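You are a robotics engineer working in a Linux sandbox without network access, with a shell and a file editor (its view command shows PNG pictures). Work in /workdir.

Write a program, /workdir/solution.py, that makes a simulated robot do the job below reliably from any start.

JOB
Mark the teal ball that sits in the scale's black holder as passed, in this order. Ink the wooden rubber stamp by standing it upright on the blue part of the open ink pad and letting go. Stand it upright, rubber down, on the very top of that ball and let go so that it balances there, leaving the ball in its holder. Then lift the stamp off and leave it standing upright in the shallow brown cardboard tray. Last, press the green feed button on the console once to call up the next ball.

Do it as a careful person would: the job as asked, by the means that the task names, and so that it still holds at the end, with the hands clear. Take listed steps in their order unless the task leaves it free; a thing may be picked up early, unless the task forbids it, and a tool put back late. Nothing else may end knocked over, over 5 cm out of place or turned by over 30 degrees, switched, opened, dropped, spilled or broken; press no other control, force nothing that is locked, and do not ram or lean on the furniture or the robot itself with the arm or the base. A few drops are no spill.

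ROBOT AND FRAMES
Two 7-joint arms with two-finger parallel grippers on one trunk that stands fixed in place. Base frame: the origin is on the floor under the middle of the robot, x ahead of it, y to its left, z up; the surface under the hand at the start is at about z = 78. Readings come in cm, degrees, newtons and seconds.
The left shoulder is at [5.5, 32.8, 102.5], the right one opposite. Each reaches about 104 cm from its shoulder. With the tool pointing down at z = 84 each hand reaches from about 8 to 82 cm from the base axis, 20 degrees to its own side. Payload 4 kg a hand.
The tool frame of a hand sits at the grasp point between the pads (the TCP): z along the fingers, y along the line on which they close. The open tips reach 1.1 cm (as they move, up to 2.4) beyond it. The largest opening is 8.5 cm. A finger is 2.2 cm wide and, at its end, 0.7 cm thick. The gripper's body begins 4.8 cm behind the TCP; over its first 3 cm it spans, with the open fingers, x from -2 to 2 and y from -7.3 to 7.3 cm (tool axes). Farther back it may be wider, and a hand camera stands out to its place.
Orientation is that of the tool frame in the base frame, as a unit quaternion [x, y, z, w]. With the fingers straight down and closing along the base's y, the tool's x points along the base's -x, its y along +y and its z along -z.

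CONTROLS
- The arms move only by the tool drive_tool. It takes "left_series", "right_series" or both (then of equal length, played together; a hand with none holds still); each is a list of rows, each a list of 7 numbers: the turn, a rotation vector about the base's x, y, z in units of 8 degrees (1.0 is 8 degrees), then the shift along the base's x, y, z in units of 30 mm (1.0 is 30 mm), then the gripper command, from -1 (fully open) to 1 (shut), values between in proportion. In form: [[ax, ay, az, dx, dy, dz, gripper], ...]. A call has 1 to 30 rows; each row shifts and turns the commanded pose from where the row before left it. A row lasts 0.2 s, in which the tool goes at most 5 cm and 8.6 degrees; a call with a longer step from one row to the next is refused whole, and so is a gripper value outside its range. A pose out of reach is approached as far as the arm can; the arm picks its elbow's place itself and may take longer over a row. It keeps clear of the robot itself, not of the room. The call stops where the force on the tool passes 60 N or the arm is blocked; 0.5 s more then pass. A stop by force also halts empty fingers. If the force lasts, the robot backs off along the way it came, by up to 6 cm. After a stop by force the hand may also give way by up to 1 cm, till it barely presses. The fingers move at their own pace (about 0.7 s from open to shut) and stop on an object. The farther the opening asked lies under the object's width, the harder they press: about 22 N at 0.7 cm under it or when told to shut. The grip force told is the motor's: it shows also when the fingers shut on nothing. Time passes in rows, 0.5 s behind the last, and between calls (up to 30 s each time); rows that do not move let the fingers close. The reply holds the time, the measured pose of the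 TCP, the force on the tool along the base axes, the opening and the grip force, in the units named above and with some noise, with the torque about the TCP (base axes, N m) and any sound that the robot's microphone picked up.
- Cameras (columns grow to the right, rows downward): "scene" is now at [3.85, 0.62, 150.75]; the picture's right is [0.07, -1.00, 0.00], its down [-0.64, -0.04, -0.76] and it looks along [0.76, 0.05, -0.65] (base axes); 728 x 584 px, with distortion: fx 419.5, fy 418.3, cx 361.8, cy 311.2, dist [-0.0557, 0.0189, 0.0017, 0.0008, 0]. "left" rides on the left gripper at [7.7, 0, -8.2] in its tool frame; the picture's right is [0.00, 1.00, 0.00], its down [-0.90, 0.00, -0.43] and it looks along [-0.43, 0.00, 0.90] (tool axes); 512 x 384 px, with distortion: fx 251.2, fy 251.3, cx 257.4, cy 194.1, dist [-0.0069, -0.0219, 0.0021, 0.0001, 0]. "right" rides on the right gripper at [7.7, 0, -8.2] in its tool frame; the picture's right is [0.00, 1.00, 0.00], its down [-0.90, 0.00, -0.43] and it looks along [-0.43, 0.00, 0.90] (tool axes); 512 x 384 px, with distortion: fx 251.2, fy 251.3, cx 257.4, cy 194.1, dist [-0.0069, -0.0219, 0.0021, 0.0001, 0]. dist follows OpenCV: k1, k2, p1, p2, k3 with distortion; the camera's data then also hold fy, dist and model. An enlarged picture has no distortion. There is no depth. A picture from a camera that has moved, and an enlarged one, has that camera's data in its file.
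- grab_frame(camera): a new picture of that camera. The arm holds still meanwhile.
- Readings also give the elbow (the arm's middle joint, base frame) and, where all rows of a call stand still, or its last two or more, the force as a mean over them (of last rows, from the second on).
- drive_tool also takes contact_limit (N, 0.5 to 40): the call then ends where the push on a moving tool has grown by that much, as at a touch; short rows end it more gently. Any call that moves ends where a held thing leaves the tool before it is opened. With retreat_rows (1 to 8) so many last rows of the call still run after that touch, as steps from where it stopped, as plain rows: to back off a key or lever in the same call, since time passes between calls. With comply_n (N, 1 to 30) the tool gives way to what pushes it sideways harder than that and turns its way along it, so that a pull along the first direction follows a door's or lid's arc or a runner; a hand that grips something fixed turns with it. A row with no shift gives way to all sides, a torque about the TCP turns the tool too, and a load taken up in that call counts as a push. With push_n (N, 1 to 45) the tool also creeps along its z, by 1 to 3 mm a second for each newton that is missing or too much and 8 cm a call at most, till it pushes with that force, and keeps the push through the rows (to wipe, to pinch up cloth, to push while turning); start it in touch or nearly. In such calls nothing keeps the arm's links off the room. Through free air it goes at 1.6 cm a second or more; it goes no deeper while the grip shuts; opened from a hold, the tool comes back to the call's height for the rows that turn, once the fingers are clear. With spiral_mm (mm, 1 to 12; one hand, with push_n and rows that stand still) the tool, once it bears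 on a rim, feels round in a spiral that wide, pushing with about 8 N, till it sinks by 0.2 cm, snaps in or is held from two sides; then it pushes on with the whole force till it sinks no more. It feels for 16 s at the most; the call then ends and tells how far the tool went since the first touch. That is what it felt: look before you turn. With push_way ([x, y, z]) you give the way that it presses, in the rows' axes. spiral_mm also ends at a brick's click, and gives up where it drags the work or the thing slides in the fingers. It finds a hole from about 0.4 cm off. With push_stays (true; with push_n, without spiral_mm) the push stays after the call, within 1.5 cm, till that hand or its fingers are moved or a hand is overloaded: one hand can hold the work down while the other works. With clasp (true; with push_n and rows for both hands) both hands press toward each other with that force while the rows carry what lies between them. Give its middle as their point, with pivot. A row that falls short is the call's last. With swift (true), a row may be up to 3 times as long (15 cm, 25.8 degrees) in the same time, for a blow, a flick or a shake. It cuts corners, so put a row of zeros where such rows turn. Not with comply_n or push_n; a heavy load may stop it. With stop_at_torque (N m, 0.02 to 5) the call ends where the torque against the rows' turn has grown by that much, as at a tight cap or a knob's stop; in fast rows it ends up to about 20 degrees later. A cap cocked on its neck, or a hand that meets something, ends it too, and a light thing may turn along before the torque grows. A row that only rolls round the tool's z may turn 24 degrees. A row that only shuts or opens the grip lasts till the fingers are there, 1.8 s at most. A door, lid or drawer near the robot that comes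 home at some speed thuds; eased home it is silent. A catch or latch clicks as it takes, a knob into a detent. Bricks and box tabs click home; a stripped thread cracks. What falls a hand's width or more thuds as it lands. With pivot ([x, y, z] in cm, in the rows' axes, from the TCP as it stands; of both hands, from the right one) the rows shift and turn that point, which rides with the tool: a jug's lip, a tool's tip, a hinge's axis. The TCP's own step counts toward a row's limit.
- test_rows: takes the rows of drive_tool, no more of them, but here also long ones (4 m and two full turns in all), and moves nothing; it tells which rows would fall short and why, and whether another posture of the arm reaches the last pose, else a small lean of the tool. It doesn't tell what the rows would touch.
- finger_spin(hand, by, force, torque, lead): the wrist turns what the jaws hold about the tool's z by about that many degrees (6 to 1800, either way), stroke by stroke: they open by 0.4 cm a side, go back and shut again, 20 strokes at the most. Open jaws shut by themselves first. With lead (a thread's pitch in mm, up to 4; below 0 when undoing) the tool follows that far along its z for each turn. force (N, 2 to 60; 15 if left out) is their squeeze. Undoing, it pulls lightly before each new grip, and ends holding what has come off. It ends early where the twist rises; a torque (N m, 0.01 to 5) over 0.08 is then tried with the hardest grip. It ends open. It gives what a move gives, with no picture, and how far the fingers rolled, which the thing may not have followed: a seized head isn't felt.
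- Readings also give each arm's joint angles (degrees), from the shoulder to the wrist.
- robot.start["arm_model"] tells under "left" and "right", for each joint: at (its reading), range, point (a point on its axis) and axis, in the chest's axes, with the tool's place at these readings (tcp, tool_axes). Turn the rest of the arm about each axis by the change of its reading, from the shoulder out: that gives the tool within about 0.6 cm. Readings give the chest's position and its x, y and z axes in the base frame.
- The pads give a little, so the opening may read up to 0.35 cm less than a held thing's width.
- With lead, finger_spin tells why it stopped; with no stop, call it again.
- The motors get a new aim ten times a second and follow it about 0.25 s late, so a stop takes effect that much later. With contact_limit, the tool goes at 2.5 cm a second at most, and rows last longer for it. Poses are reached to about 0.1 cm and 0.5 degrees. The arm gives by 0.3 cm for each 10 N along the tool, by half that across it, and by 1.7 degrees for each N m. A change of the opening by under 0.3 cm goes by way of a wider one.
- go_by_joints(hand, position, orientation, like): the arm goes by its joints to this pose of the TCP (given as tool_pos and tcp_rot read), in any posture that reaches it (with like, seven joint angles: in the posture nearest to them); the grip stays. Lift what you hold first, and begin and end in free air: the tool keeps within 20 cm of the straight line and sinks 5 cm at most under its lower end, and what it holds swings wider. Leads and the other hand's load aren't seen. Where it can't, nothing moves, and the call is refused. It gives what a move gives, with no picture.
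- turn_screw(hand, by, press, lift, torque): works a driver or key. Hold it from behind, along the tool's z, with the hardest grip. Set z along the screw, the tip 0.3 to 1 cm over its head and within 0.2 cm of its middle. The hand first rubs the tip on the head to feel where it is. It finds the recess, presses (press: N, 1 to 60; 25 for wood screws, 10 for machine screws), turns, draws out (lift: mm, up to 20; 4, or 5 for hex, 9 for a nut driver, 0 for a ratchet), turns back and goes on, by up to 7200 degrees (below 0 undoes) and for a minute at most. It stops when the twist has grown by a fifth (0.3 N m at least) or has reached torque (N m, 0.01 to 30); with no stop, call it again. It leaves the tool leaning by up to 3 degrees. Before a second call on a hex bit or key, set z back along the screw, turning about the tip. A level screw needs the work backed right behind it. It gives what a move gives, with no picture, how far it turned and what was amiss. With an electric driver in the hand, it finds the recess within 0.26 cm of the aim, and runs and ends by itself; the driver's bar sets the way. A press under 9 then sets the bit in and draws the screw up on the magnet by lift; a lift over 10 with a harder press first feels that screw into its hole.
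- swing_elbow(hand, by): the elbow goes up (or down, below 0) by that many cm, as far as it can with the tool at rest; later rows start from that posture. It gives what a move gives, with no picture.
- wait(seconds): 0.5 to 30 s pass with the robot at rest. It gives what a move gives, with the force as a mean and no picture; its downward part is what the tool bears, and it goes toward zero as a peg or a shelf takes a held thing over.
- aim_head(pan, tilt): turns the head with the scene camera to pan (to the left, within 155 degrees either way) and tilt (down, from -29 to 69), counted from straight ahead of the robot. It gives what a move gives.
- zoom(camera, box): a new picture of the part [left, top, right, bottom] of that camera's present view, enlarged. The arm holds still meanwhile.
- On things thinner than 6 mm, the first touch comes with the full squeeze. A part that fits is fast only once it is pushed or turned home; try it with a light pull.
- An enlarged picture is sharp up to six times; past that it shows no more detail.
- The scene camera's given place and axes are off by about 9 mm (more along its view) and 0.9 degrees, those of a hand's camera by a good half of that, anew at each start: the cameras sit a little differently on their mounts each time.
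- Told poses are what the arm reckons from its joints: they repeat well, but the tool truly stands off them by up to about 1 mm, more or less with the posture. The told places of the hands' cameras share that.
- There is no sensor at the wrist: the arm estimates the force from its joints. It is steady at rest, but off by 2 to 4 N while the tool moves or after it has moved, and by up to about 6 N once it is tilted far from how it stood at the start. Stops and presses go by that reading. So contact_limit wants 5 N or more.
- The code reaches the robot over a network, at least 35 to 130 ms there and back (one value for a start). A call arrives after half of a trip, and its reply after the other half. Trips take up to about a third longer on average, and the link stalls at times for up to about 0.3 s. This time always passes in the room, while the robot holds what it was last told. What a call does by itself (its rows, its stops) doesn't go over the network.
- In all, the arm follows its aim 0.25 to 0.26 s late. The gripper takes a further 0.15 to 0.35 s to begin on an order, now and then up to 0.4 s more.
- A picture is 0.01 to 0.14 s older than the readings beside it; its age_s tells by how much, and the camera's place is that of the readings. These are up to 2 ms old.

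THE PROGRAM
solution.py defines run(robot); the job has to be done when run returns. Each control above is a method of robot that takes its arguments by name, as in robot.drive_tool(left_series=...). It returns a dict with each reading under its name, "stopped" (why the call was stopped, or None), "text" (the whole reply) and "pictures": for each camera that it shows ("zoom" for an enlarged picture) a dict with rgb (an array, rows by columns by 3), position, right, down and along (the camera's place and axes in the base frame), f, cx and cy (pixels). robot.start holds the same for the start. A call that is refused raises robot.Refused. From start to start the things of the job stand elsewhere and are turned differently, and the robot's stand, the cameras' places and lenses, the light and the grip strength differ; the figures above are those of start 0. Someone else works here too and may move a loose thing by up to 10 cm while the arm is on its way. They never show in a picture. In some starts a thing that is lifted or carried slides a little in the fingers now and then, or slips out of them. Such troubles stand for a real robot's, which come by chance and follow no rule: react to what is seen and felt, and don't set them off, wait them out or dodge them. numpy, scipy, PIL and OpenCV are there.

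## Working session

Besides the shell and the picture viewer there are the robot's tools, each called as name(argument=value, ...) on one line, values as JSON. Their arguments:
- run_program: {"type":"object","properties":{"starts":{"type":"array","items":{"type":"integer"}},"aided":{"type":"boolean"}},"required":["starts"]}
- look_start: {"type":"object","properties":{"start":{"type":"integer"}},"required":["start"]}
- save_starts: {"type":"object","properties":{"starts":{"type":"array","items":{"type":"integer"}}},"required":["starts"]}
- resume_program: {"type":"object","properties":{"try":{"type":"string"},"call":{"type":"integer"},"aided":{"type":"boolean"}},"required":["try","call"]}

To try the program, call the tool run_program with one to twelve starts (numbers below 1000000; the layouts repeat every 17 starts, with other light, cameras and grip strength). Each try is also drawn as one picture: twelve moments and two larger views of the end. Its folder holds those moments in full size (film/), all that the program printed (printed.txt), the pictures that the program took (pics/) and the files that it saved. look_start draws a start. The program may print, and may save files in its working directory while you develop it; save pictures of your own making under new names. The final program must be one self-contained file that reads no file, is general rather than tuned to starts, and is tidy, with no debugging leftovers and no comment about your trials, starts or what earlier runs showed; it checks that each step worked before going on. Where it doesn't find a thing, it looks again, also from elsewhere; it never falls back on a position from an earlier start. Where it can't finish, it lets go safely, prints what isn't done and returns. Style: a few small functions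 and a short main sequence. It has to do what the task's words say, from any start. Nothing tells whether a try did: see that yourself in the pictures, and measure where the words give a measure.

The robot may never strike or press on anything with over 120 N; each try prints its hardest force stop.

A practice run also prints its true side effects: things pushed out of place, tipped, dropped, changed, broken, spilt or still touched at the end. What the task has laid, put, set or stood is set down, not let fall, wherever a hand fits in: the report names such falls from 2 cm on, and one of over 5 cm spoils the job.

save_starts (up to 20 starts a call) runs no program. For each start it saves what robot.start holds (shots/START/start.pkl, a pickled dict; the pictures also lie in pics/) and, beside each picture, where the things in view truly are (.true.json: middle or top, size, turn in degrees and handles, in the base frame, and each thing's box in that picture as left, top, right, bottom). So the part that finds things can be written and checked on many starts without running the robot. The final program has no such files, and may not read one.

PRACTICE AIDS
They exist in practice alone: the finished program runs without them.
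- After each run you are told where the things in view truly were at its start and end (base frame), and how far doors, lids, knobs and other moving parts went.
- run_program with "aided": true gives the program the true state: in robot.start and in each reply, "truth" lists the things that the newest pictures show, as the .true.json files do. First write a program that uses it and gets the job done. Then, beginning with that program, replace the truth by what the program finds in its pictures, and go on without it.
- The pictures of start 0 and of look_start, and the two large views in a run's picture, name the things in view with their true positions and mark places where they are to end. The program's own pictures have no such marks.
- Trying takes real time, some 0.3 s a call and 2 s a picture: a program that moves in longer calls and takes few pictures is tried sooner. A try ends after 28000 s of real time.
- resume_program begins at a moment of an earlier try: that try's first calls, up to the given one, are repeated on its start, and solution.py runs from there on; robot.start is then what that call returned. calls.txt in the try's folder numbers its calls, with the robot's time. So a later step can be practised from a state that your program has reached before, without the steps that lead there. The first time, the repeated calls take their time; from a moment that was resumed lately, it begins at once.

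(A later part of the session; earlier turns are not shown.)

View /workdir/dev/a.png

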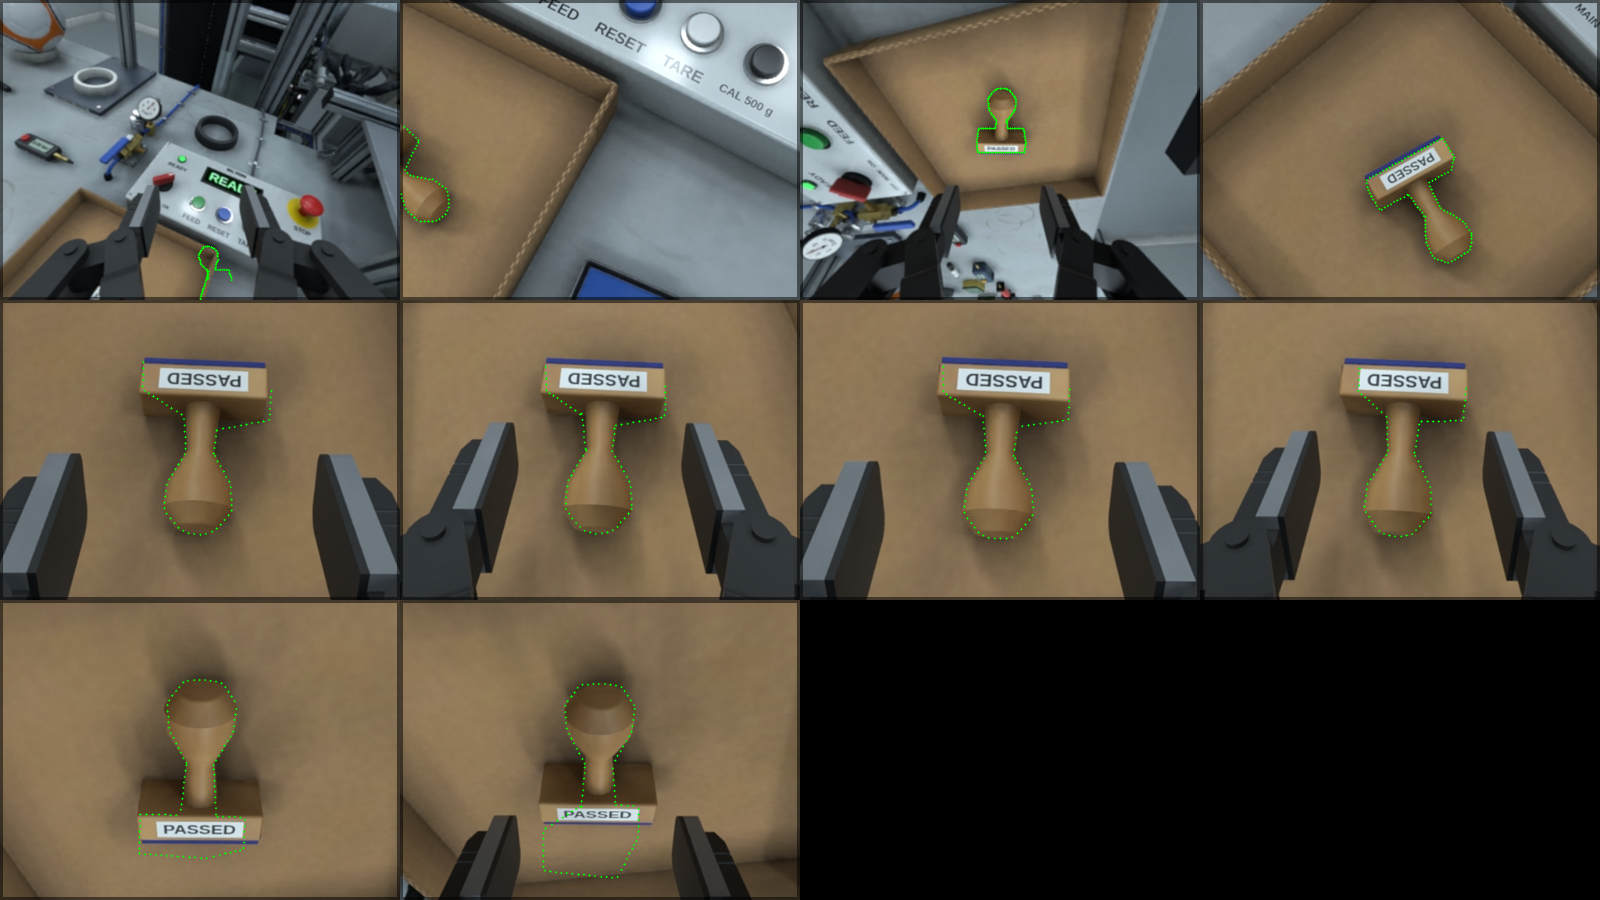

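```bash
cd /workdir; cat runs/01[4-9]_*/log.txt runs/020_*/log.txt | grep "track stamp" | sed -e 's/\[ */[/g' | awk '{z=$8; gsub(/\]/,"",z); if (z+0>120) print $4}' | sort -n | awk '{a[NR]=$1} END{print NR; for(i=1;i<=14;i++) printf "%s ", a[i]; print "median", a[int(NR/2)]}'
cat > dev/t_aim.py <<'E'
import glob,re,numpy as np
# distance between successive detections of one thing when the second was accepted
for name in ('stamp','ink pad','tray'):
    out=[]
    for f in sorted(glob.glob('runs/01[4-9]_*/log.txt')+glob.glob('runs/020_*/log.txt')):
        best={};order=[]
        for l in open(f):
            m=re.match(r'\s+(\d+) detect '+name+r' ([\d.]+) at \[([^\]]*)\]',l)
            if m:
                n=int(m[1]);s=float(m[2]);p=np.array(m[3].split(),float)
                if n not in best: order.append(n);best[n]=(s,p)
                elif s-0.05>best[n][0]: best[n]=(s-0.05,p)
        for a,b in zip(order,order[1:]):
            if b-a<=6 and best[a][0]>.45 and best[b][0]>.78: out.append(np.linalg.norm(best[a][1]-best[b][1]))
    out=np.sort(out);print(name,len(out),out[-14:].round(1))
E
python3 dev/t_aim.py
```

```text
99
0.75 0.75 0.75 0.76 0.76 0.77 0.77 0.78 0.78 0.78 0.84 0.87 0.88 0.88 median 0.92
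stamp 122 [ 5.7  5.8  6.   6.   6.4  7.1  7.2  7.3  9.3 11.  11.6 13.7 17.3 26.6]
ink pad 48 [0.3 0.3 0.3 0.3 0.3 0.4 0.4 0.4 0.6 1.3 1.8 1.9 2.3 2.3]
tray 37 [1.7 1.8 1.8 2.1 2.1 2.1 2.1 2.5 2.5 2.6 2.6 2.6 3.  3. ]
```

```bash
cd /workdir; wc -l solution.py dev/part*.py; cmp solution.py dev/old/final_021.py && echo same; ls; cat dev/build.sh
```

```text
  1143 solution.py
   475 dev/part1.py
   194 dev/part2.py
   474 dev/part3.py
  2286 total
same
dev
pics
runs
shots
solution.py
start0
cd /workdir/dev
cat part1.py part2.py part3.py > core.py
if [ "$1" = final ]; then cp core.py ../solution.py; elif [ "$1" = lab ]; then cat core.py debug.py lab2.py > ../solution.py; else cat core.py debug.py > ../solution.py; fi
python3 -c "import ast;ast.parse(open('../solution.py').read())" && wc -l ../solution.py
```

```bash
cd /workdir; cat dev/part3.py
```

```text
# ------------------------------------------------------------------ the robot

class Cell:
    """The robot's right hand and cameras, and what they have learnt about the work cell."""

    def __init__(self, robot):
        self.robot, self.reading = robot, robot.start
        self.planner = Planner(robot.start)
        self.places = self.planner.places
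        pictures = robot.start["pictures"]
        self.casts = {name: np.median(chroma(data["rgb"]), axis=(0, 1))
                      for name, data in pictures.items()}
        self.mount = inv(self.tool) @ camera_pose(pictures["right"])
        self.correction = np.eye(4)     # the hand camera's true pose in its told one
        self.sightings = []             # told camera poses, each with the ball as seen from it
        self.opening = WIDEST
        self.held = None                # the stamp's pose in the tool frame
        self.way_out = None             # where to draw back to before going elsewhere
        self.failed_grips = []

    @property
    def tool(self):
        axes = Rotation.from_quat(self.reading["right_tcp_rot"]).as_matrix()
        return pose(self.reading["right_tool_pos"], axes)

    @property
    def joints(self):
        return np.array(self.reading["right_joint angles"])

    @property
    def ball(self):
        return self.planner.ball

    def call(self, control, **arguments):
        """Use a control of the robot, and notice if the stamp has left the fingers."""
        try:
            reply = getattr(self.robot, control)(**arguments)
        except self.robot.Refused as refusal:
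            raise OutOfReach(f"{control} was refused: {refusal}") from None
        self.reading = {**self.reading, "heard": "", **reply}
        if self.held is not None and self.reading["right_width"] < 0.8:
            self.held = None
            raise Trouble("the stamp slipped out of the fingers")
        return self.reading

    def drive(self, *targets, step=2.5, **options):
        """Move the tool in straight lines through some poses, until something stops it."""
        rows = []
        for here, there in zip((self.tool, *targets), targets):
            shift = there[:3, 3] - here[:3, 3]
            swing = Rotation.from_matrix(there[:3, :3] @ here[:3, :3].T).as_rotvec(degrees=True)
            count = int(max(norm(shift) / step, norm(swing) / 4)) + 1
            row = np.r_[swing / 8 / count, shift / 3 / count, 1 - 2 * self.opening / WIDEST]
            rows += [row.tolist()] * count
        for first in range(0, len(rows), 30):
            if self.call("drive_tool", right_series=rows[first:first + 30], **options)["stopped"]:
                break

    def feel_to(self, target):
        """Move the tool gently along a straight line that should be free."""
        self.drive(target, step=1.0, contact_limit=15)
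        if norm(self.tool[:3, 3] - target[:3, 3]) > 0.8:
            raise Trouble("the hand was stopped on its way")

    def grip(self, opening):
        if opening != self.opening:
            self.opening, self.held = opening, None
            self.call("drive_tool", right_series=[[0] * 6 + [1 - 2 * opening / WIDEST]] * 2)

    def draw_back(self):
        if self.way_out is not None:
            target, self.way_out = self.way_out, None
            self.drive(target)

    def travel(self, ways):
        """Go to the beginning of the best of these ways, and give its number."""
        postures, costs = self.planner.judge(ways)
        costs += effort(postures, self.joints)
        for best in zip(*np.unravel_index(costs.argsort(axis=None)[:8], costs.shape)):
            if costs[best] < np.inf and self.go_to(postures[best]):
                return best[0]
        raise OutOfReach("the arm cannot get there")

    def go_to(self, posture):
        """Go to a posture along a clear route; says whether there is one."""
        self.draw_back()
        load = None
        if self.held is not None:
            load, self.places[STAMP.name] = apply(self.held, UP), None
        route = self.planner.route(self.joints, posture, load)
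        try:
            for waypoint in route:
                self.swing(waypoint)
        except OutOfReach:
            return False
        return len(route) > 0

    def swing(self, goal):
        """Go to a posture by the joints, in steps short enough to follow the planned line."""
        start = self.joints
        count = int(np.ceil((abs(goal - start).max() - 0.5) / 45))
        for joints in np.linspace(start, goal, count + 1)[1:]:
            *_, position, axes = self.planner.forward(joints)
            reply = self.call("go_by_joints", hand="right", position=position.tolist(),
                              orientation=Rotation.from_matrix(axes).as_quat().tolist(),
                              like=joints.tolist())
            if reply["stopped"]:
                raise Trouble("the arm was stopped on its way")

    def window(self, point, radius):
        """The part of the hand camera's view that takes in a radius round a point."""
        lens = self.robot.start["pictures"]["right"]
        size = np.array(lens["rgb"].shape[1::-1])
        x, y, z = apply(inv(self.tool @ self.mount), point)
        half = size / 2 * np.clip(2 * lens["f"] * radius / z / size[1], 0.25, 0.98)
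        middle = (lens["cx"], lens["cy"]) + lens["f"] * np.array([x, y]) / z
        middle = np.clip(middle, half + 1, size - half - 1)
        return np.r_[middle - half, middle + half].round().astype(int).tolist()

    def look(self, point=None, radius=0, past_stamp=True):
        """A picture from the hand, enlarged round a point if one is given."""
        if point is None:
            data = self.call("grab_frame", camera="right")["pictures"]["right"]
        else:
            reply = self.call("zoom", camera="right", box=self.window(point, radius))
            data = reply["pictures"]["zoom"]
        picture = Picture(data, self.casts["right"], self.correction)
        picture.hidden |= picture.draw(finger_parts(self.reading["right_width"]), self.tool)
        stamp = self.places.get(STAMP.name) if self.held is None else self.tool @ self.held
        if past_stamp and stamp is not None:
            picture.hidden |= grown(picture.draw(STAMP.parts, stamp), 8)
        return picture

    def look_from_head(self):
        reply = self.call("grab_frame", camera="scene")
        return Picture(reply["pictures"]["scene"], self.casts["scene"])

    def hover_over(self, point):
        """Take the hand's camera to a place, not always the same, with a good view of a point."""
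        headings = self.planner.bearing(point) + self.planner.random.uniform(-90, 90, 12)
        self.travel([[viewpoint(point, pointing(heading, pitch), 40)]
                     for heading in headings for pitch in (45, 55, 65)])

    def find(self, name, detector, radius):
        """Search the bench with both cameras until an enlarged view from above shows the thing."""
        for point, view in product((None, *SEARCH_POINTS), (self.look, self.look_from_head)):
            with suppress(OutOfReach):
                if point is not None and view == self.look:
                    self.hover_over(self.ball + point)
                score, place = detector(view())
                for hopeful, sure in ((0.45, 0.78), (0.55, 0.75), (0.6, 0.68)):
                    if score > hopeful:
                        self.hover_over(place[:3, 3])
                        score, place = detector(self.look(place[:3, 3], radius))
                        if score > sure:
                            return self.note(name, place)
        raise Trouble(f"the {name} is not to be seen", weight=5)

    def note(self, name, place):
        """Remember where the hand's camera has just seen a thing, or that it has not."""
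        if name == STAMP.name and place is not None:
            place = self.planner.grounded(place, (self.tool @ self.mount)[:3, 3])
        self.places[name] = place
        return place

    def place_of(self, thing):
        """Where a thing was last seen; if that is not known, it is searched for."""
        if self.places.get(thing.name) is None:
            self.find(thing.name, lambda view: detect(view, thing, self.ball), 2 * thing.size + 2)
        return self.places[thing.name]

    def follow(self, thing):
        """Look whether a thing is still about where it was; gives its pose or None."""
        before = self.places[thing.name]
        picture = self.look(apply(before, 4 * UP), 6, False) if thing is STAMP else self.look()
        score, place = seek(picture, thing, [before], grid(thing.size / 2))
        body = picture.draw(thing.parts[:1], before)
        uncovered = ((body | picture.masks[thing.colour]) & ~picture.hidden).sum()
        if thing is STAMP or score > 0.8 or uncovered > 0.5 * body.sum():
            self.note(thing.name, place if score > 0.55 else None)
        return self.places[thing.name]

    def sight_ball(self, reach):
        """Measure the ball, and refine its place and the camera's from all such sightings."""
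        picture = self.look(self.ball, BALL_RADIUS + reach + 1)
        found = measure_ball(picture, self.ball, reach)
        if found is None:
            return False
        told = picture.pose @ inv(self.correction)
        self.sightings.append((told, apply(inv(picture.pose), found)))

        def misfit(x):
            seen = [apply(told @ nudge(x[:6]), ball * (1 + x[6])) for told, ball in self.sightings]
            return np.r_[np.ravel(seen - x[7:]) / 0.06, x[:6] / 0.4, x[6] / 0.003]

        x = least_squares(misfit, np.r_[np.zeros(7), found]).x
        self.correction, self.planner.ball = nudge(x[:6]), x[7:]
        return True

    def check_hold(self):
        """Measure how the stamp has slid across the line of sight, or swung about its knob."""
        stamp, axes = self.tool @ self.held, self.tool[:3, :3] @ turn("y", -43)
        picture = self.look(apply(stamp, 4 * UP), 5.5, past_stamp=False)
        knob, slides = pose(middle_of(STAMP, stamp), axes), grid(2, axes * (1, 0.1, 0))
        swings = [knob @ pose(rotation=turn("y", s)) @ inv(knob) @ stamp for s in range(-90, 91, 6)]
        slid = seek(picture, HELD_STAMP, [stamp], slides, axes)
        swung = seek(picture, HELD_STAMP, swings, slides, axes)
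        score, place = slid if slid.score > min(swung.score - 0.12, 0.75) else swung
        if score > 0.6:
            self.held = inv(self.tool) @ place


# ------------------------------------------------------------ handling the stamp

def grip_costs(cell, stamp):
    """The grips on a stamp, the postures that each can begin in, and what these would cost."""
    grips, planner = grips_on(stamp), cell.planner
    starts, costs = planner.judge([way_in(tool) + way_up(tool) for tool, _ in grips])
    for cost, (tool, opening) in zip(costs, grips):
        tips = box((-1.1, 0, 1.1), np.linspace(-1, 1, 9) * (opening / 2 + 0.7), (0, 2.1))
        cost += 2000 * max(0.3 - planner.distances(apply(tool, tips))[:, 1:].min(), 0)
        cost += 500 * sum(norm(tool - failed) < 0.7 for failed in cell.failed_grips)
        cost += 300 * abs(tool[:3, 1] @ stamp[:3, 2])
    return grips, starts, np.where(costs < 1500, costs, np.inf)


def ways_down(spots, held):
    return [way_down(spot @ inv(held)) for spot in spots]


def choose_grip(cell, spots):
    """A grip on the stamp with its posture, if possible one that can stand it on a spot."""
    stamp, planner = cell.place_of(STAMP), cell.planner
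    grips, starts, costs = grip_costs(cell, stamp)
    costs += effort(starts, cell.joints) / 3
    aims = [spots, *planner.refuges()]
    for i in np.flatnonzero(costs.min(axis=1) < np.inf):
        for regrips, targets in enumerate(aims):
            ends, setting = planner.judge(ways_down(targets, inv(grips[i][0]) @ stamp))
            if setting.min() < np.inf:
                break
        costs[i] += (setting + effort(starts[i, :, None, None], ends)).min(axis=(1, 2))
        costs[i] += 400 * regrips
    best = np.unravel_index(costs.argmin(), costs.shape)
    return (*grips[best[0]], starts[best]) if costs[best] < np.inf else None


def drag_cost(cell, stamp, shift):
    """How hard the stamp would be to grip after a shift; infinite if the way is not clear."""
    body = apply(stamp, np.vstack(STAMP.parts)[::3]) + np.linspace(0, shift, 9)[:, None]
    room = cell.planner.distances(body)[..., 1:].min(axis=(1, 2))
    inside = -box_distance(body[-1] - cell.ball, *FREE_BENCH).max()
    if room.min() < min(room[0], 0) - 0.6 or inside < 7:
        return np.inf
    gripping = min(grip_costs(cell, shifted(stamp, shift))[2].min(), 2000)
    away = norm(body[-1, 0] - cell.ball - SEARCH_POINTS[0])
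    return gripping + 1000 * max(-room.min(), 0) + 10 * (norm(shift) + away)


def drag_clear(cell):
    """Rest the fingertips on the stamp's knob and draw it to where it can be gripped."""
    stamp = cell.place_of(STAMP)
    shifts = turn("z", cell.planner.random.uniform(0, 360, (80, 1)))[:, 0]
    shifts *= cell.planner.random.uniform(4, 11, (80, 1))
    shift = min(shifts, key=lambda shift: drag_cost(cell, stamp, shift))
    top, cell.places[STAMP.name] = apply(stamp, 6.3 * UP) + 1.3 * UP, None
    if drag_cost(cell, stamp, shift) == np.inf:
        raise Trouble("the stamp lies where the hand cannot take it", weight=4)
    tools = [pose(top, pointing(heading, pitch)) @ pose((0.8, 0, -FINGER_REACH))
             for heading in range(0, 360, 15) for pitch in (40, 55, 70, 85)]
    tool = tools[cell.travel([way_in(tool) + way_in(shifted(tool, shift))[::-1] for tool in tools])]
    cell.way_out = cell.tool
    cell.grip(1.5)
    cell.feel_to(shifted(tool, 1.2 * UP))
    cell.drive(shifted(tool, -UP), step=0.1, contact_limit=6)
    pressing = shifted(cell.tool, -0.25 * UP)
    cell.drive(pressing, shifted(pressing, shift), step=0.5, contact_limit=20)
    cell.drive(shifted(cell.tool, UP), entry(cell.tool))
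    cell.way_out = None
    cell.grip(OPEN)


def close_in(cell, tool, opening, posture):
    """Bring the open fingers round the stamp while watching it; says whether that worked."""
    cell.failed_grips.append(tool)
    if not cell.go_to(posture):
        return False
    grip = inv(cell.places[STAMP.name]) @ tool
    for distance in (4, 0):
        stamp = cell.follow(STAMP)
        if stamp is None or norm((stamp @ grip - tool)[:3, 3]) > 2.5:
            cell.draw_back()
            return False
        target = pose((stamp @ grip)[:3, 3], tool[:3, :3])
        cell.way_out, cell.opening = entry(target), OPEN if distance else opening
        cell.feel_to(entry(target, distance))
    return True


def pick_up(cell, spots):
    """Take the stamp from wherever it stands or lies, to stand it on one of the spots."""
    for _ in range(5):
        choice = choose_grip(cell, spots)
        if choice is None:
            drag_clear(cell)
        elif close_in(cell, *choice):
            break
    else:
        raise Trouble("the fingers did not get round the stamp", weight=3)
    cell.grip(SHUT)
    if not 1.1 < cell.reading["right_width"] < 3.5:
        raise Trouble("the fingers did not close on the stamp's handle")
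    cell.held = inv(cell.tool) @ cell.places[STAMP.name]
    cell.failed_grips, cell.way_out = [], None
    cell.drive(*way_up(cell.tool))
    cell.check_hold()


def carry(cell, spots):
    """Carry the stamp to just above the best of these spots, and give that spot."""
    ways = ways_down(spots, cell.held)
    best = cell.travel(ways)
    cell.way_out, cell.places[STAMP.name] = cell.tool, spots[best]
    cell.drive(*ways[best][1:-2])
    return spots[best]


def set_down(cell, spot):
    """Lower the stamp on to a spot until it touches, let go and draw back."""
    cell.check_hold()
    target = spot @ inv(cell.held)
    if tilt(inv(target) @ cell.tool) > 15:
        raise Trouble("the stamp has swung in the fingers")
    cell.drive(shifted(target, 0.7 * UP), step=0.5, contact_limit=10)
    for _ in range(2):
        cell.drive(shifted(target, -6 * UP), step=0.1, contact_limit=5)
        if cell.tool[2, 3] < target[2, 3] + 0.4:
            break
    cell.places[STAMP.name] = cell.tool @ cell.held
    cell.way_out = entry(cell.tool)
    cell.grip(OPEN)
    cell.draw_back()
    cell.call("wait", seconds=1.5)


def standing_stamp(cell, where):
    stamp = cell.follow(STAMP)
    if stamp is None or tilt(stamp) > 8:
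        raise Trouble(f"the stamp is not standing {where}")
    return stamp


def stand_on(cell, thing, angles, reach):
    """Stand the stamp on the pad or in the tray, wherever that is by then, and check it."""
    pick_up(cell, spots_on(cell.place_of(thing), angles))
    for _ in range(4):
        base = cell.place_of(thing)
        spot = carry(cell, spots_on(base, angles))
        found = cell.follow(thing)
        if found is not None and norm((found - base)[:3, 3]) < 2:
            break
    else:
        raise Trouble(f"the {thing.name} does not stay in its place")
    set_down(cell, found @ inv(base) @ spot)
    stamp = standing_stamp(cell, f"on the {thing.name}")
    cell.follow(thing)
    foot = apply(inv(cell.place_of(thing)) @ stamp, STAMP.parts[-1])
    if (abs(foot[:, :2]) > reach).any():
        raise Trouble(f"the stamp is not wholly on the {thing.name}")


def free_hand(cell):
    """Put a stamp that is still held on a free part of the bench, and open the hand."""
    if cell.held is not None:
        standing, lying = cell.planner.refuges()
        possible = cell.planner.judge(ways_down(standing, cell.held))[1].min() < np.inf
        set_down(cell, carry(cell, standing if possible else lying))
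    cell.grip(max(cell.opening, min(cell.reading["right_width"] + 2, OPEN)))
    cell.draw_back()
    cell.grip(OPEN)


# ------------------------------------------------------------------ the steps

def get_ready(cell):
    """Find the ball, park the left arm and bring the right one inside the guard."""
    for pan in (None, -25, 25, 0):
        if pan is not None:
            cell.call("aim_head", pan=pan, tilt=35)
        cell.planner.ball = detect_ball(cell.look_from_head())
        if cell.ball is not None:
            break
    else:
        raise Trouble("the teal ball is not to be seen")
    shift = (PARKED - np.array(cell.reading["left_tool_pos"])) / 3 / 15
    cell.call("drive_tool", left_series=[[0, 0, 0, *shift.tolist(), -1]] * 15)
    post = cell.ball + STATION[0].mean(axis=0)
    if cell.tool[1, 3] < post[1]:
        cell.drive(shifted(cell.tool, (post[0] - 19 - cell.tool[0, 3], 0, 0)))


def calibrate(cell):
    """View the ball from several sides, which fixes both its place and the camera's."""
    for heading, pitch, roll, distance in BALL_VIEWS:
        bearing = cell.planner.bearing(cell.ball) + heading
        cell.travel([[viewpoint(cell.ball, pointing(bearing + h, p, roll), distance)]
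                     for h in (0, -8, 8) for p in (pitch, 0.7 * pitch + 6)])
        if not cell.sightings:
            found = detect_ball(cell.look())
            cell.planner.ball = cell.ball if found is None else found
        cell.sight_ball(1.5)
    if len(cell.sightings) < 3:
        raise Trouble("the ball's outline could not be measured")


def ink_stamp(cell):
    cell.place_of(TRAY)
    stand_on(cell, PAD, (0, 12, -12, 180, 192, 168), PAD_REACH)


def mark_ball(cell):
    spots = spots_on(pose(cell.ball + BALL_RADIUS * UP))
    pick_up(cell, spots)
    set_down(cell, carry(cell, spots))
    if norm((standing_stamp(cell, "on the ball") - spots[0])[:2, 3]) > 1:
        raise Trouble("the stamp is not on the very top of the ball")


def stow_stamp(cell):
    stand_on(cell, TRAY, range(0, 360, 15), TRAY_REACH)


def press_feed(cell):
    button = cell.find("feed button", detect_button, 12)[:3, 3]
    bearing = cell.planner.bearing(button)
    tools = [pose(button, pointing(bearing + heading, pitch)) @ pose((1.1, 0, -FINGER_REACH))
             for heading in range(-60, 1, 10) for pitch in (45, 55)]
    tool = tools[cell.travel([way_in(tool) for tool in tools])]
    before = cell.look()
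    found = detect_button(before).place
    if found is not None:
        tool = shifted(tool, found[:3, 3] - button)
    cell.way_out = cell.tool
    cell.grip(SHUT)
    cell.feel_to(shifted(tool, UP))
    cell.drive(shifted(tool, -UP), step=0.08, contact_limit=14)
    clicked = "click" in cell.reading["heard"]
    cell.drive(shifted(tool, 2 * UP))
    cell.draw_back()
    cell.grip(OPEN)
    lit, now = before.masks["green"], cell.look().masks["green"]
    if not clicked and (now & ~grown(lit, 3)).sum() < 0.05 * lit.sum():
        raise Trouble("the feeder did not answer the button")


def run(robot):
    steps = [get_ready, calibrate, ink_stamp, mark_ball, stow_stamp, press_feed]
    cell, done, patience = Cell(robot), 0, PATIENCE
    while done < len(steps) and patience > 0:
        try:
            free_hand(cell)
            steps[done](cell)
            done += 1
        except Trouble as trouble:
            print(f"{steps[done].__name__}: {trouble}")
            patience -= trouble.weight
            if steps[done] is mark_ball:    # fresh ink for the next attempt
                done -= 1
    with suppress(Trouble):
        free_hand(cell)
    for step in steps[max(done, 2):]:
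        print("Not done:", step.__name__.replace("_", " "))
```

```bash
cd /workdir; cat dev/part1.py
```

```text
"""Ink the stamp, balance it on the ball, stand it in the tray, press FEED.

The right arm does the work. Lengths are in cm and angles in degrees; a pose is
a 4 x 4 matrix, in the base frame unless its name says otherwise.
"""
from collections import namedtuple
from contextlib import suppress
from itertools import accumulate, product

import cv2
import numpy as np
from numpy.linalg import inv, norm
from scipy.ndimage import map_coordinates
from scipy.optimize import least_squares
from scipy.spatial.transform import Rotation

UP = np.array([0.0, 0.0, 1.0])
PATIENCE = 15

# Sizes of the things and of the hand.
BENCH = 78.0
BALL_RADIUS, HOLDER_HEIGHT = 11.0, BENCH + 35
PAD_TOP, PAD_REACH = BENCH + 1.4, (5.0, 3.1)
TRAY_FLOOR, TRAY_REACH = BENCH + 0.4, (12.0, 12.0)
BUTTON_TOP, BUTTON_WIDTH, BUTTON_SPACING = BENCH + 6.3, 1.8, 4.7
KNOB_HEIGHT = 5.7
WIDEST, OPEN, NARROW, SHUT = 8.5, 5.4, 3.6, 0.0
FINGER_REACH = 2.4
SIGHT_LINE = np.array([-0.27, 0, 0.96])

# What the arm must keep clear of, as boxes. The station's are measured from the ball's middle,
# and so are the free part of the bench and the points at which a search looks.
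ROBOT = np.array([
    [(-8, -4, 0), (2, 4, 150)],                     # mast
    [(-8, -9, 142), (7, 9, 165)],                   # head
    [(-5, 26, 0), (12, 90, 150)],                   # parked left arm
    [(0, 52, 0), (31, 90, 150)],
])
STATION = np.array([
    [(-37.5, -17.0, -120), (-33.0, -13.0, 100)],    # guard post
    [(-35.0, -17.0, -120), (100.0, -13.3, 100)],    # guard pane
    [(-5.2, -10.5, -120), (100.0, 9.7, -19)],       # scale
    [(-7.5, -10.5, -120), (0.0, 1.0, -30)],         # its display
    [(-7.5, -7.5, -19), (100.0, 7.5, -7)],          # ball holder
    [(0.0, 0.0, 11), (0.0, 0.0, 18)],               # a stamp on the ball
    [(-7.8, 14.0, -120), (100.0, 90.0, -29)],       # console and tools
    [(1.0, 15.0, -120), (5.0, 20.0, -25.5)],        # emergency stop
    [(-5.0, 40.5, -120), (-1.5, 44.5, -27)],        # main switch
    [(20.0, -17.0, -120), (100.0, 90.0, 100)],      # ball feeder
])
FREE_BENCH = np.array([(-42, -13, -50), (-2, 85, 0)])
SEARCH_POINTS = [(-23, 12, -35), (-25, 48, -35), (-14, 24, -35), (-28, 0, -35), (-14, 2, -35)]
BESIDE_BALL = np.array([-14, 10, 0])
PARKED = (22, 68, 118)

# Spheres that cover the hand and the wrist, in the tool frame: middle and radius.
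HAND = np.array([
    (0, 3.3, -1.5, 1.2), (0, -3.3, -1.5, 1.2), (0, 4.6, -6, 2.2), (0, -4.6, -6, 2.2),
    (0, 0, -10, 4.2), (0, 0, -15, 4.6), (0, 0, -21, 4.7), (0, 0, -26, 4.7), (0, 0, -31, 6),
    (7.7, 0, -9.5, 3), (5.5, 3, -16, 2.5), (5.5, -3, -16, 2.5),
])

# Ways to take a lying stamp by its knob or its neck: how far up it, the fingers' skew and lean,
# and their opening.
LYING_HOLDS = [*product([6.3], (0, -30, 30), (-55, -45, -30, -15, 0, 18, 25, 35, 45, 55), [4.8]),
               *product([3.2], [0], (-12, 0, 12), [NARROW])]

# Views of the ball for calibration: heading from the ball's bearing, pitch, roll, distance.
BALL_VIEWS = [(-20, 35, 0, 42), (-15, 25, -50, 42), (-50, 20, -50, 30),
              (-35, 5, 50, 30), (-15, 50, 50, 30)]


class Trouble(Exception):
    """A step did not work out; its weight tells how much of the patience that uses up."""

    def __init__(self, text, weight=1):
        super().__init__(text)
        self.weight = weight


class OutOfReach(Trouble):
    """The arm has no way to where it should go."""


# ------------------------------------------------------------------ geometry

def pose(position=(0, 0, 0), rotation=np.eye(3)):
    result = np.eye(4)
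    result[:3, :3], result[:3, 3] = rotation, position
    return result


def turn(axes, angles):
    return Rotation.from_euler(axes, angles, degrees=True).as_matrix()


def nudge(change):
    """The pose of a shift and a rotation vector, six numbers in all."""
    return pose(change[:3], Rotation.from_rotvec(change[3:], degrees=True).as_matrix())


def apply(frame, points):
    return np.asarray(points) @ frame[:3, :3].T + frame[:3, 3]


def shifted(frame, offset):
    return pose(offset) @ frame


def pointing(heading, pitch, roll=0):
    """Tool axes for fingers that point pitch degrees below the level, camera on top."""
    return turn("ZYZ", (heading, 90 + pitch, 180 + roll))


def tilt(frame):
    return np.degrees(np.arccos(np.clip(frame[2, 2], -1, 1)))


def heading_of(frame):
    return np.degrees(np.arctan2(frame[1, 2], frame[0, 2]))


def box(xs, ys, zs):
    return np.array(list(product(xs, ys, zs)), float)


def box_distance(points, low, high):
    """How far points lie outside a box; below zero inside it."""
    beyond = np.maximum(low - points, points - high)
    return norm(np.maximum(beyond, 0), axis=-1) + np.minimum(beyond.max(axis=-1), 0)


def grid(reach, axes=np.eye(3)):
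    """Shifts along the first two of some axes."""
    return box(*[np.linspace(-reach, reach, 17)] * 2, (0,)) @ axes.T


def turned(*profile):
    """Corner points of a round body, from (height, radius) pairs."""
    angles = np.radians(np.arange(0, 360, 12))
    return np.array([(r * np.cos(a), r * np.sin(a), z) for z, r in profile for a in angles])


# -------------------------------------------------------------------- vision

def resting(parts, attitudes, headings):
    """Poses in which a body touches the bench, from pairs of tilt and roll."""
    turns = [turn("ZYZ", (heading, *attitude)) for attitude in attitudes for heading in headings]
    return [pose((BENCH + 0.2 - (np.vstack(parts) @ axes[2]).min()) * UP, axes) for axes in turns]


# A thing is a union of convex parts, of which the first shows its colour. Its size is about its
# radius, its rests are the ways it can stand or lie on the bench, its play is how far a fit may
# stray from a guess (three shifts, three turns), and its bulk are the boxes to keep clear of.
Thing = namedtuple("Thing", "name colour size parts rests play bulk")
STAMP_PARTS = [turned((4.0, 0.6), (5.5, 1.42), (6.57, 1.52), (7.4, 0.94)),
               turned((1.7, 0.8), (4.0, 0.6)), box((-2.91, 2.91), (-1.41, 1.41), (0.15, 1.73))]
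STANDING = resting(STAMP_PARTS, [(0, 0)], range(0, 180, 15))
LYING = resting(STAMP_PARTS, [(89, 90), (105, 0)], range(0, 360, 15))
LEANING = resting(STAMP_PARTS, product(range(25, 170, 20), range(0, 180, 45)), range(0, 360, 20))
STAMP = Thing("stamp", "brown", 4, STAMP_PARTS, STANDING + LYING, (1, 1, 0.7, 6, 6, 20), [])
PAD = Thing(
    "ink pad", "blue", 5,
    [box((-5.15, 5.15), (-3.2, 3.2), (0,)), box((-5.45, 5.45), (3.8, 10.85), (-1.4, -0.8))],
    [pose((0, 0, PAD_TOP), turn("z", angle)) for angle in range(0, 360, 10)],
    (2, 2, 0.03, 0.1, 0.1, 30),
    [[(-5.5, -3.6, -5), (5.5, 3.6, 0)], [(-5.5, 3.6, -5), (5.5, 10.9, -0.8)]])
TRAY = Thing(
    "tray", "brown", 12, [box((-12.7, 12.7), (-12.7, 12.7), (-0.4, 3.6))],
    [pose((0, 0, TRAY_FLOOR), turn("z", angle)) for angle in range(0, 90, 6)],
    (2, 2, 0.03, 0.1, 0.1, 30),
    [[(-12.7, -12.7, -5), (12.7, 12.7, 0)],
     *([(side, -12.7, -5), (side + 0.5, 12.7, 3.6)] for side in (-12.7, 12.2)),
     *([(-12.7, side, -5), (12.7, side + 0.5, 3.6)] for side in (-12.7, 12.2))])
HELD_STAMP = STAMP._replace(play=(0.8, 0.2, 0.1, 2, 10, 2))

# A pose found in a picture, and how much the picture looks like the thing there, up to 1.
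Match = namedtuple("Match", "score place")
NO_MATCH = Match(0, None)


def chroma(rgb):
    """Per pixel, how much redder than blue and how much greener than both it is."""
    r, g, b = np.log(blurred(rgb, 0.7) + 8).transpose(2, 0, 1)
    return np.dstack([r - b, g - (r + b) / 2])


def blurred(image, pixels):
    return cv2.GaussianBlur(image.astype(np.float32), (0, 0), pixels)


def grown(mask, pixels):
    return cv2.dilate(mask.astype(np.uint8), np.ones((2 * pixels + 1,) * 2, np.uint8)) > 0


def pixels_of(mask):
    return np.argwhere(mask)[:, ::-1].astype(float)


def sample(image, pixels):
    """An image's values at any array of pixel places; beyond its border, the nearest ones."""
    columns, rows = np.moveaxis(np.round(pixels).astype(int), -1, 0)
    return image[rows.clip(0, image.shape[0] - 1), columns.clip(0, image.shape[1] - 1)]


def camera_pose(data):
    axes = Rotation.from_matrix(np.array([data["right"], data["down"], data["along"]]).T)
    return pose(data["position"], axes.as_matrix())


def finger_parts(width):
    """Convex parts, in the tool frame, that cover the fingers with a little to spare."""
    inner = width / 2 - 0.15
    tip = FINGER_REACH + 0.2 - 1.2 * (width / WIDEST) ** 2
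    finger = [box((-1.3, 1.3), (inner, inner + 1.7), (tip - 6, tip)),
              np.vstack([box((-2.1, 2.1), (inner + 0.3, inner + 2.6), (tip - 4,)),
                         box((-2.1, 2.1), (1.0, 7.5), (-6.5,))])]
    return finger + [part * (1, -1, 1) for part in finger]


class Picture:
    """A picture freed of lens distortion and colour cast, with its camera's pose."""

    def __init__(self, data, cast, correction=np.eye(4)):
        self.lens = np.array([[data["f"], 0, data["cx"]],
                              [0, data.get("fy", data["f"]), data["cy"]], [0, 0, 1.0]])
        self.rgb = cv2.undistort(data["rgb"], self.lens, np.array(data.get("dist", np.zeros(5))))
        self.pose = camera_pose(data) @ correction
        warm, green = (chroma(self.rgb) - cast).transpose(2, 0, 1)
        self.masks = {"brown": (warm > 0.3) & (green > -0.1) & (green < 0.2),
                      "blue": (warm < -0.45) & (green < 0.1),
                      "teal": (warm < -0.4) & (green > 0.17),
                      "green": (green > 0.35) & (abs(warm) < 0.9)}
        self.hidden = ~self.rgb.any(axis=2)
        self.hidden[[0, -1], :] = self.hidden[:, [0, -1]] = True
        self.hidden = grown(self.hidden, 3)

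    def project(self, points):
        local = apply(inv(self.pose), points)
        return (local @ self.lens.T)[..., :2] / np.maximum(local[..., 2:], 0.5)

    def scale(self, point):
        """Pixels per cm at a point's distance."""
        return self.lens[0, 0] / max(apply(inv(self.pose), point)[2], 5)

    def on_level(self, pixels, height):
        """The points at a height that these pixels look at."""
        rays = np.insert(pixels, 2, 1, axis=-1) @ inv(self.lens).T @ self.pose[:3, :3].T
        return self.pose[:3, 3] + rays * (height - self.pose[2, 3]) / rays[..., 2:]

    def draw(self, parts, frame):
        """The silhouette of convex parts."""
        canvas = np.zeros(self.hidden.shape, np.uint8)
        for part in parts:
            corners = np.round(self.project(apply(frame, part)) * 8).astype(np.int32)
            cv2.fillConvexPoly(canvas, cv2.convexHull(corners), 1, shift=3)
        return canvas > 0

    def blobs(self, colour):
        mask = (self.masks[colour] & ~self.hidden).astype(np.uint8)
        count, labels, stats, _ = cv2.connectedComponentsWithStats(mask)
        return [labels == i for i in range(1, count) if stats[i, cv2.CC_STAT_AREA] >= 12]

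    def edges(self, blur):
        """Per pixel a complex number: up to 1 near a sharp edge, at twice its normal's angle."""
        def slope(width):
            down, across = np.gradient(blurred(np.log(self.rgb + 20.0), width), axis=(0, 1))
            return across + 1j * down

        fine, coarse = slope(0.7 + blur / 4), slope(3 + blur)
        sharp = np.maximum((fine * (fine - coarse).conj()).real.sum(axis=2), 0) * ~self.hidden
        field = (fine ** 2).sum(axis=2) / ((abs(fine) ** 2).sum(axis=2) + 1e-9)
        field *= sharp / (sharp + (0.02 / (1 + blur / 3)) ** 2)
        field = (blurred(field.real, blur) + 1j * blurred(field.imag, blur)) * (1 + blur / 2)
        return field / np.maximum(abs(field), 1)


def outline(picture, thing, frame):
    """Points of the thing along its silhouette, and the outward normals there in the picture."""
    spacing = picture.scale(frame[:3, 3]) * thing.size / 16
    points, normals = [], []
    for part in thing.parts:
        pixels = picture.project(apply(frame, part))
        ring = cv2.convexHull(pixels.astype(np.float32), returnPoints=False).ravel()
        ring = np.r_[ring, ring[0]]
        sides = np.diff(pixels[ring], axis=0)
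        lengths = np.r_[0, np.cumsum(norm(sides, axis=1))]
        along = np.arange(spacing / 2, lengths[-1], spacing)
        sides = sides[np.searchsorted(lengths, along) - 1]
        points.append(np.transpose([np.interp(along, lengths, axis) for axis in part[ring].T]))
        normals.append(sides[:, ::-1] * (1, -1) / norm(sides, axis=1, keepdims=True))
    points, normals = np.vstack(points), np.vstack(normals)
    beyond = picture.project(apply(frame, points)) + (2 + spacing / 4) * normals
    outer = ~sample(picture.draw(thing.parts, frame), beyond)
    if (inv(frame) @ picture.pose)[2, 3] < 0:
        outer &= points[:, 2] > 0.3     # seen from below, the rubber blurs the lowest edges
    return points[outer], normals[outer]


def agreement(edges, pixels, normals):
    """How well the edges run along an outline at each of its pixels, and how much each counts.

    A pixel counts less where many share its direction, for straight edges are everywhere.
    """
    marks = (sample(edges, pixels) * (normals @ (1, -1j)) ** 2).real
    weights = (normals @ normals.T > 0.97).sum(axis=1) ** -0.5
    return marks, weights / weights.sum()


def middle_of(thing, frame):
    return apply(frame, thing.parts[0].mean(axis=0))


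def fit(picture, thing, guess, axes):
    """Move a thing's pose, along and about the axes, until its outline lies on edges."""
    about, x = pose(middle_of(thing, guess), axes), np.zeros(6)
    layers = np.dstack([blurred(picture.rgb, 1), blurred(picture.masks[thing.colour], 2)])

    def moved(x):
        return about @ nudge(x * thing.play) @ inv(about) @ guess

    def misfit(x):
        gaps = ((picture.project(apply(moved(x), points)) - targets) * normals).sum(axis=1)
        return np.r_[np.sign(gaps) * np.sqrt(np.log1p((gaps * 4 / reach) ** 2)) * weights, x]

    for share in (0.2, 0.1, 0.05, 0.03):
        reach = int(share * thing.size * picture.scale(guess[:3, 3])) + 2
        offsets = np.arange(-reach - 1.0, reach + 2)[:, None]
        points, normals = outline(picture, thing, moved(x))
        if not len(points):
            break
        across = picture.project(apply(moved(x), points))[:, None] + offsets * normals[:, None]
        seen = ~sample(picture.hidden, across)
        profiles = cv2.remap(layers, across.astype(np.float32), None, cv2.INTER_LINEAR)
        steps = profiles[:, :-2] - profiles[:, 2:]
        contrast = norm(steps[..., :3], axis=2)
        merit = contrast / (contrast + 15) * (1 + 2 * np.maximum(steps[..., 3], 0))
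        merit *= (1 - 0.5 * (offsets[1:-1, 0] / reach) ** 2) * seen[:, 1:-1]
        targets = across[np.arange(len(points)), merit.argmax(axis=1) + 1]
        weights = np.minimum(2 * merit.max(axis=1), 1) * seen[:, reach + 1]
        x = least_squares(misfit, x, max_nfev=8).x
    return moved(x)


def likeness(picture, thing, frame, edges, in_view):
    """How much the picture looks like the thing at a pose, up to 1.

    At least the share in_view of its outline has to show for the full score.
    """
    points, normals = outline(picture, thing, frame)
    pixels = picture.project(apply(frame, points))
    marks, weights = agreement(edges, pixels, normals)
    weights *= ~sample(picture.hidden, pixels)
    body = picture.masks[thing.colour][picture.draw(thing.parts[:1], frame) & ~picture.hidden]
    coloured = min(1, body.sum() / (0.7 * body.size + 1))
    return coloured * marks @ weights / max(weights.sum(), in_view)


def seek(picture, thing, guesses, shifts, axes=np.eye(3), in_view=0.2):
    """The best match for the thing near one of the shifted guesses."""
    blur = np.median([picture.scale(guess[:3, 3]) for guess in guesses]) * thing.size / 20
    edges, coloured = picture.edges(blur), picture.masks[thing.colour] | picture.hidden
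    rough = []
    for guess in guesses:
        points, normals = outline(picture, thing, guess)
        pixels = picture.project(apply(guess, points) + shifts[:, None])
        scores = np.matmul(*agreement(edges, pixels, normals))
        scores *= 1 + sample(coloured, picture.project(middle_of(thing, guess) + shifts))
        scores -= 0.05 * norm(shifts, axis=1) / thing.size
        rough.append(Match(scores.max(), shifted(guess, shifts[scores.argmax()])))
    rough.sort(key=lambda match: -match.score)
    fits = [fit(picture, thing, guess, axes) for score, guess in rough[:8] if score > 0.1]
    edges = picture.edges(0.5 + blur / 3)
    return best_of(Match(likeness(picture, thing, found, edges, in_view), found) for found in fits)


def best_of(matches):
    return max(matches, key=lambda match: match.score, default=NO_MATCH)


def detect(picture, thing, ball):
    """The best match for a thing that rests anywhere on the free part of the bench."""
    spots = picture.on_level(pixels_of(picture.masks[thing.colour] & ~picture.hidden), BENCH + 1.5)
    spots, width = spots[box_distance(spots - ball, *FREE_BENCH) < 0], 1.5 * thing.size
    cells, counts = np.unique((spots / width).round() * width, axis=0, return_counts=True)
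    guesses = [shifted(rest, (cell - middle_of(thing, rest)) * (1, 1, 0))
               for cell, rest in product(cells[counts > 10], thing.rests)]
    match = seek(picture, thing, guesses, grid(width / 2), in_view=0.9) if guesses else NO_MATCH
    if thing is not STAMP or not 0.35 < match.score < 0.85:
        return match
    knob, guesses = picture.project(middle_of(STAMP, match.place)), []
    for rest in LEANING:
        middle = middle_of(STAMP, rest)
        sight = picture.on_level(knob, middle[2]) - picture.pose[:3, 3]
        if abs(rest[:3, 2] @ sight) < 0.75 * norm(sight):   # end on, it looks like any block
            guesses.append(shifted(rest, picture.pose[:3, 3] + sight - middle))
    score, place = seek(picture, STAMP, guesses, grid(2), in_view=0.9)
    return best_of([match, Match(score - 0.05, place)])


def detect_ball(picture):
    """The middle of the teal ball at the holder's height, roughly if it is half hidden."""
    teal = picture.blobs("teal")
    if sum(map(np.sum, teal)) < 300:
        return None
    middle, _ = cv2.minEnclosingCircle(pixels_of(np.any(teal, axis=0)).astype(np.float32))
    rough = picture.on_level(np.array(middle), HOLDER_HEIGHT)
    ball = measure_ball(picture, rough, 5)
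    return rough if ball is None or abs(ball[2] - HOLDER_HEIGHT) > 3 else ball


def measure_ball(picture, guess, reach):
    """The ball's middle from its outline, sought within reach cm of the guess; or None."""
    origin = picture.pose[:3, 3]
    axis = (guess - origin) / norm(guess - origin)
    cone = np.arcsin(BALL_RADIUS / norm(guess - origin))
    side = np.cross(axis, picture.pose[:3, 0])
    across = np.array([side, np.cross(axis, side)]) / norm(side)
    bearings = np.radians(np.arange(0, 360, 1.5))
    spokes = np.c_[np.cos(bearings), np.sin(bearings), np.ones_like(bearings)]
    pixel = 1 / picture.lens[0, 0]
    count = int(cone * reach / BALL_RADIUS / pixel) + 2

    # Edge strength along spokes that cross the expected outline.
    angles = cone + pixel * np.arange(-2 * count, 2 * count + 1)
    rays = (axis * np.cos(angles)[:, None]
            + (spokes[:, :2] @ across)[:, None] * np.sin(angles)[:, None])
    at = picture.project(origin + 50 * rays).transpose(2, 0, 1)[::-1]
    smooth = blurred(picture.rgb, 0.8)
    colours = np.dstack([map_coordinates(smooth[..., c], at, order=1) for c in range(3)])
    visible = map_coordinates(picture.hidden * 1.0, at, order=0, cval=1) == 0
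    edges = norm(np.gradient(colours, axis=1), axis=2) * visible

    # The circle that most spokes vote for.
    steps = np.unique(np.linspace(-count, count, 41).round())
    circles = np.array(list(product(steps, steps, steps[abs(steps) <= count / 3 + 1])))
    votes = cv2.blur(edges / (edges + 6), (count // 20 * 2 + 1, 1))
    columns = np.clip(circles @ spokes.T + 2 * count, 0, 4 * count).round().astype(int)
    rows = np.arange(len(spokes))
    circle = circles[votes[rows, columns].sum(axis=1).argmax()]

    # The cone through the edges next to that circle.
    for window in (count // 20 + 3, 3, 2):
        expected = np.clip(spokes @ circle + 2 * count, window + 1, 4 * count - window - 1)
        nearby = expected.round().astype(int)[:, None] + np.arange(-window, window + 1)
        peak = nearby[rows, edges[rows[:, None], nearby].argmax(axis=1)]
        before, top, after = (edges[rows, peak + k] for k in (-1, 0, 1))
        good = (top > 3) & (top >= before) & (top > after) & (before * after > 0)
        if good.sum() < 70:
            return None
        offset = (peak + (after - before) / np.maximum(4 * top - 2 * (before + after), 1e-6))[good]
        circle = least_squares(lambda c: spokes[good] @ c + 2 * count - offset, circle,
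                               loss="cauchy", f_scale=0.5).x
    angle = (cone + pixel * (offset - 2 * count))[:, None]
    rim = axis * np.cos(angle) + spokes[good, :2] @ across * np.sin(angle)
    best = least_squares(lambda m: (norm(np.cross(rim, m), axis=1) - BALL_RADIUS) / norm(m) / pixel,
                         guess - origin, loss="cauchy", f_scale=0.5)
    return origin + best.x if (abs(best.fun) < 1).sum() > 70 else None


def detect_button(picture):
    """A match for the top of the FEED button, the green one beside the blue one."""
    def buttons(colour):
        for blob in picture.blobs(colour):
            spots = picture.on_level(pixels_of(blob), BUTTON_TOP - 0.4)
            widths = 4 * np.sqrt(np.linalg.eigvalsh(np.cov(spots[:, :2].T)) + 1e-9)
            if 0.7 * BUTTON_WIDTH < widths[0] and widths[1] < 2.2 * BUTTON_WIDTH:
                yield spots.mean(axis=0) + 0.4 * UP

    for green, blue in product(buttons("green"), buttons("blue")):
        if abs(norm(green - blue) - BUTTON_SPACING) < 0.7:
            return Match(1, pose(green))
    return NO_MATCH
```

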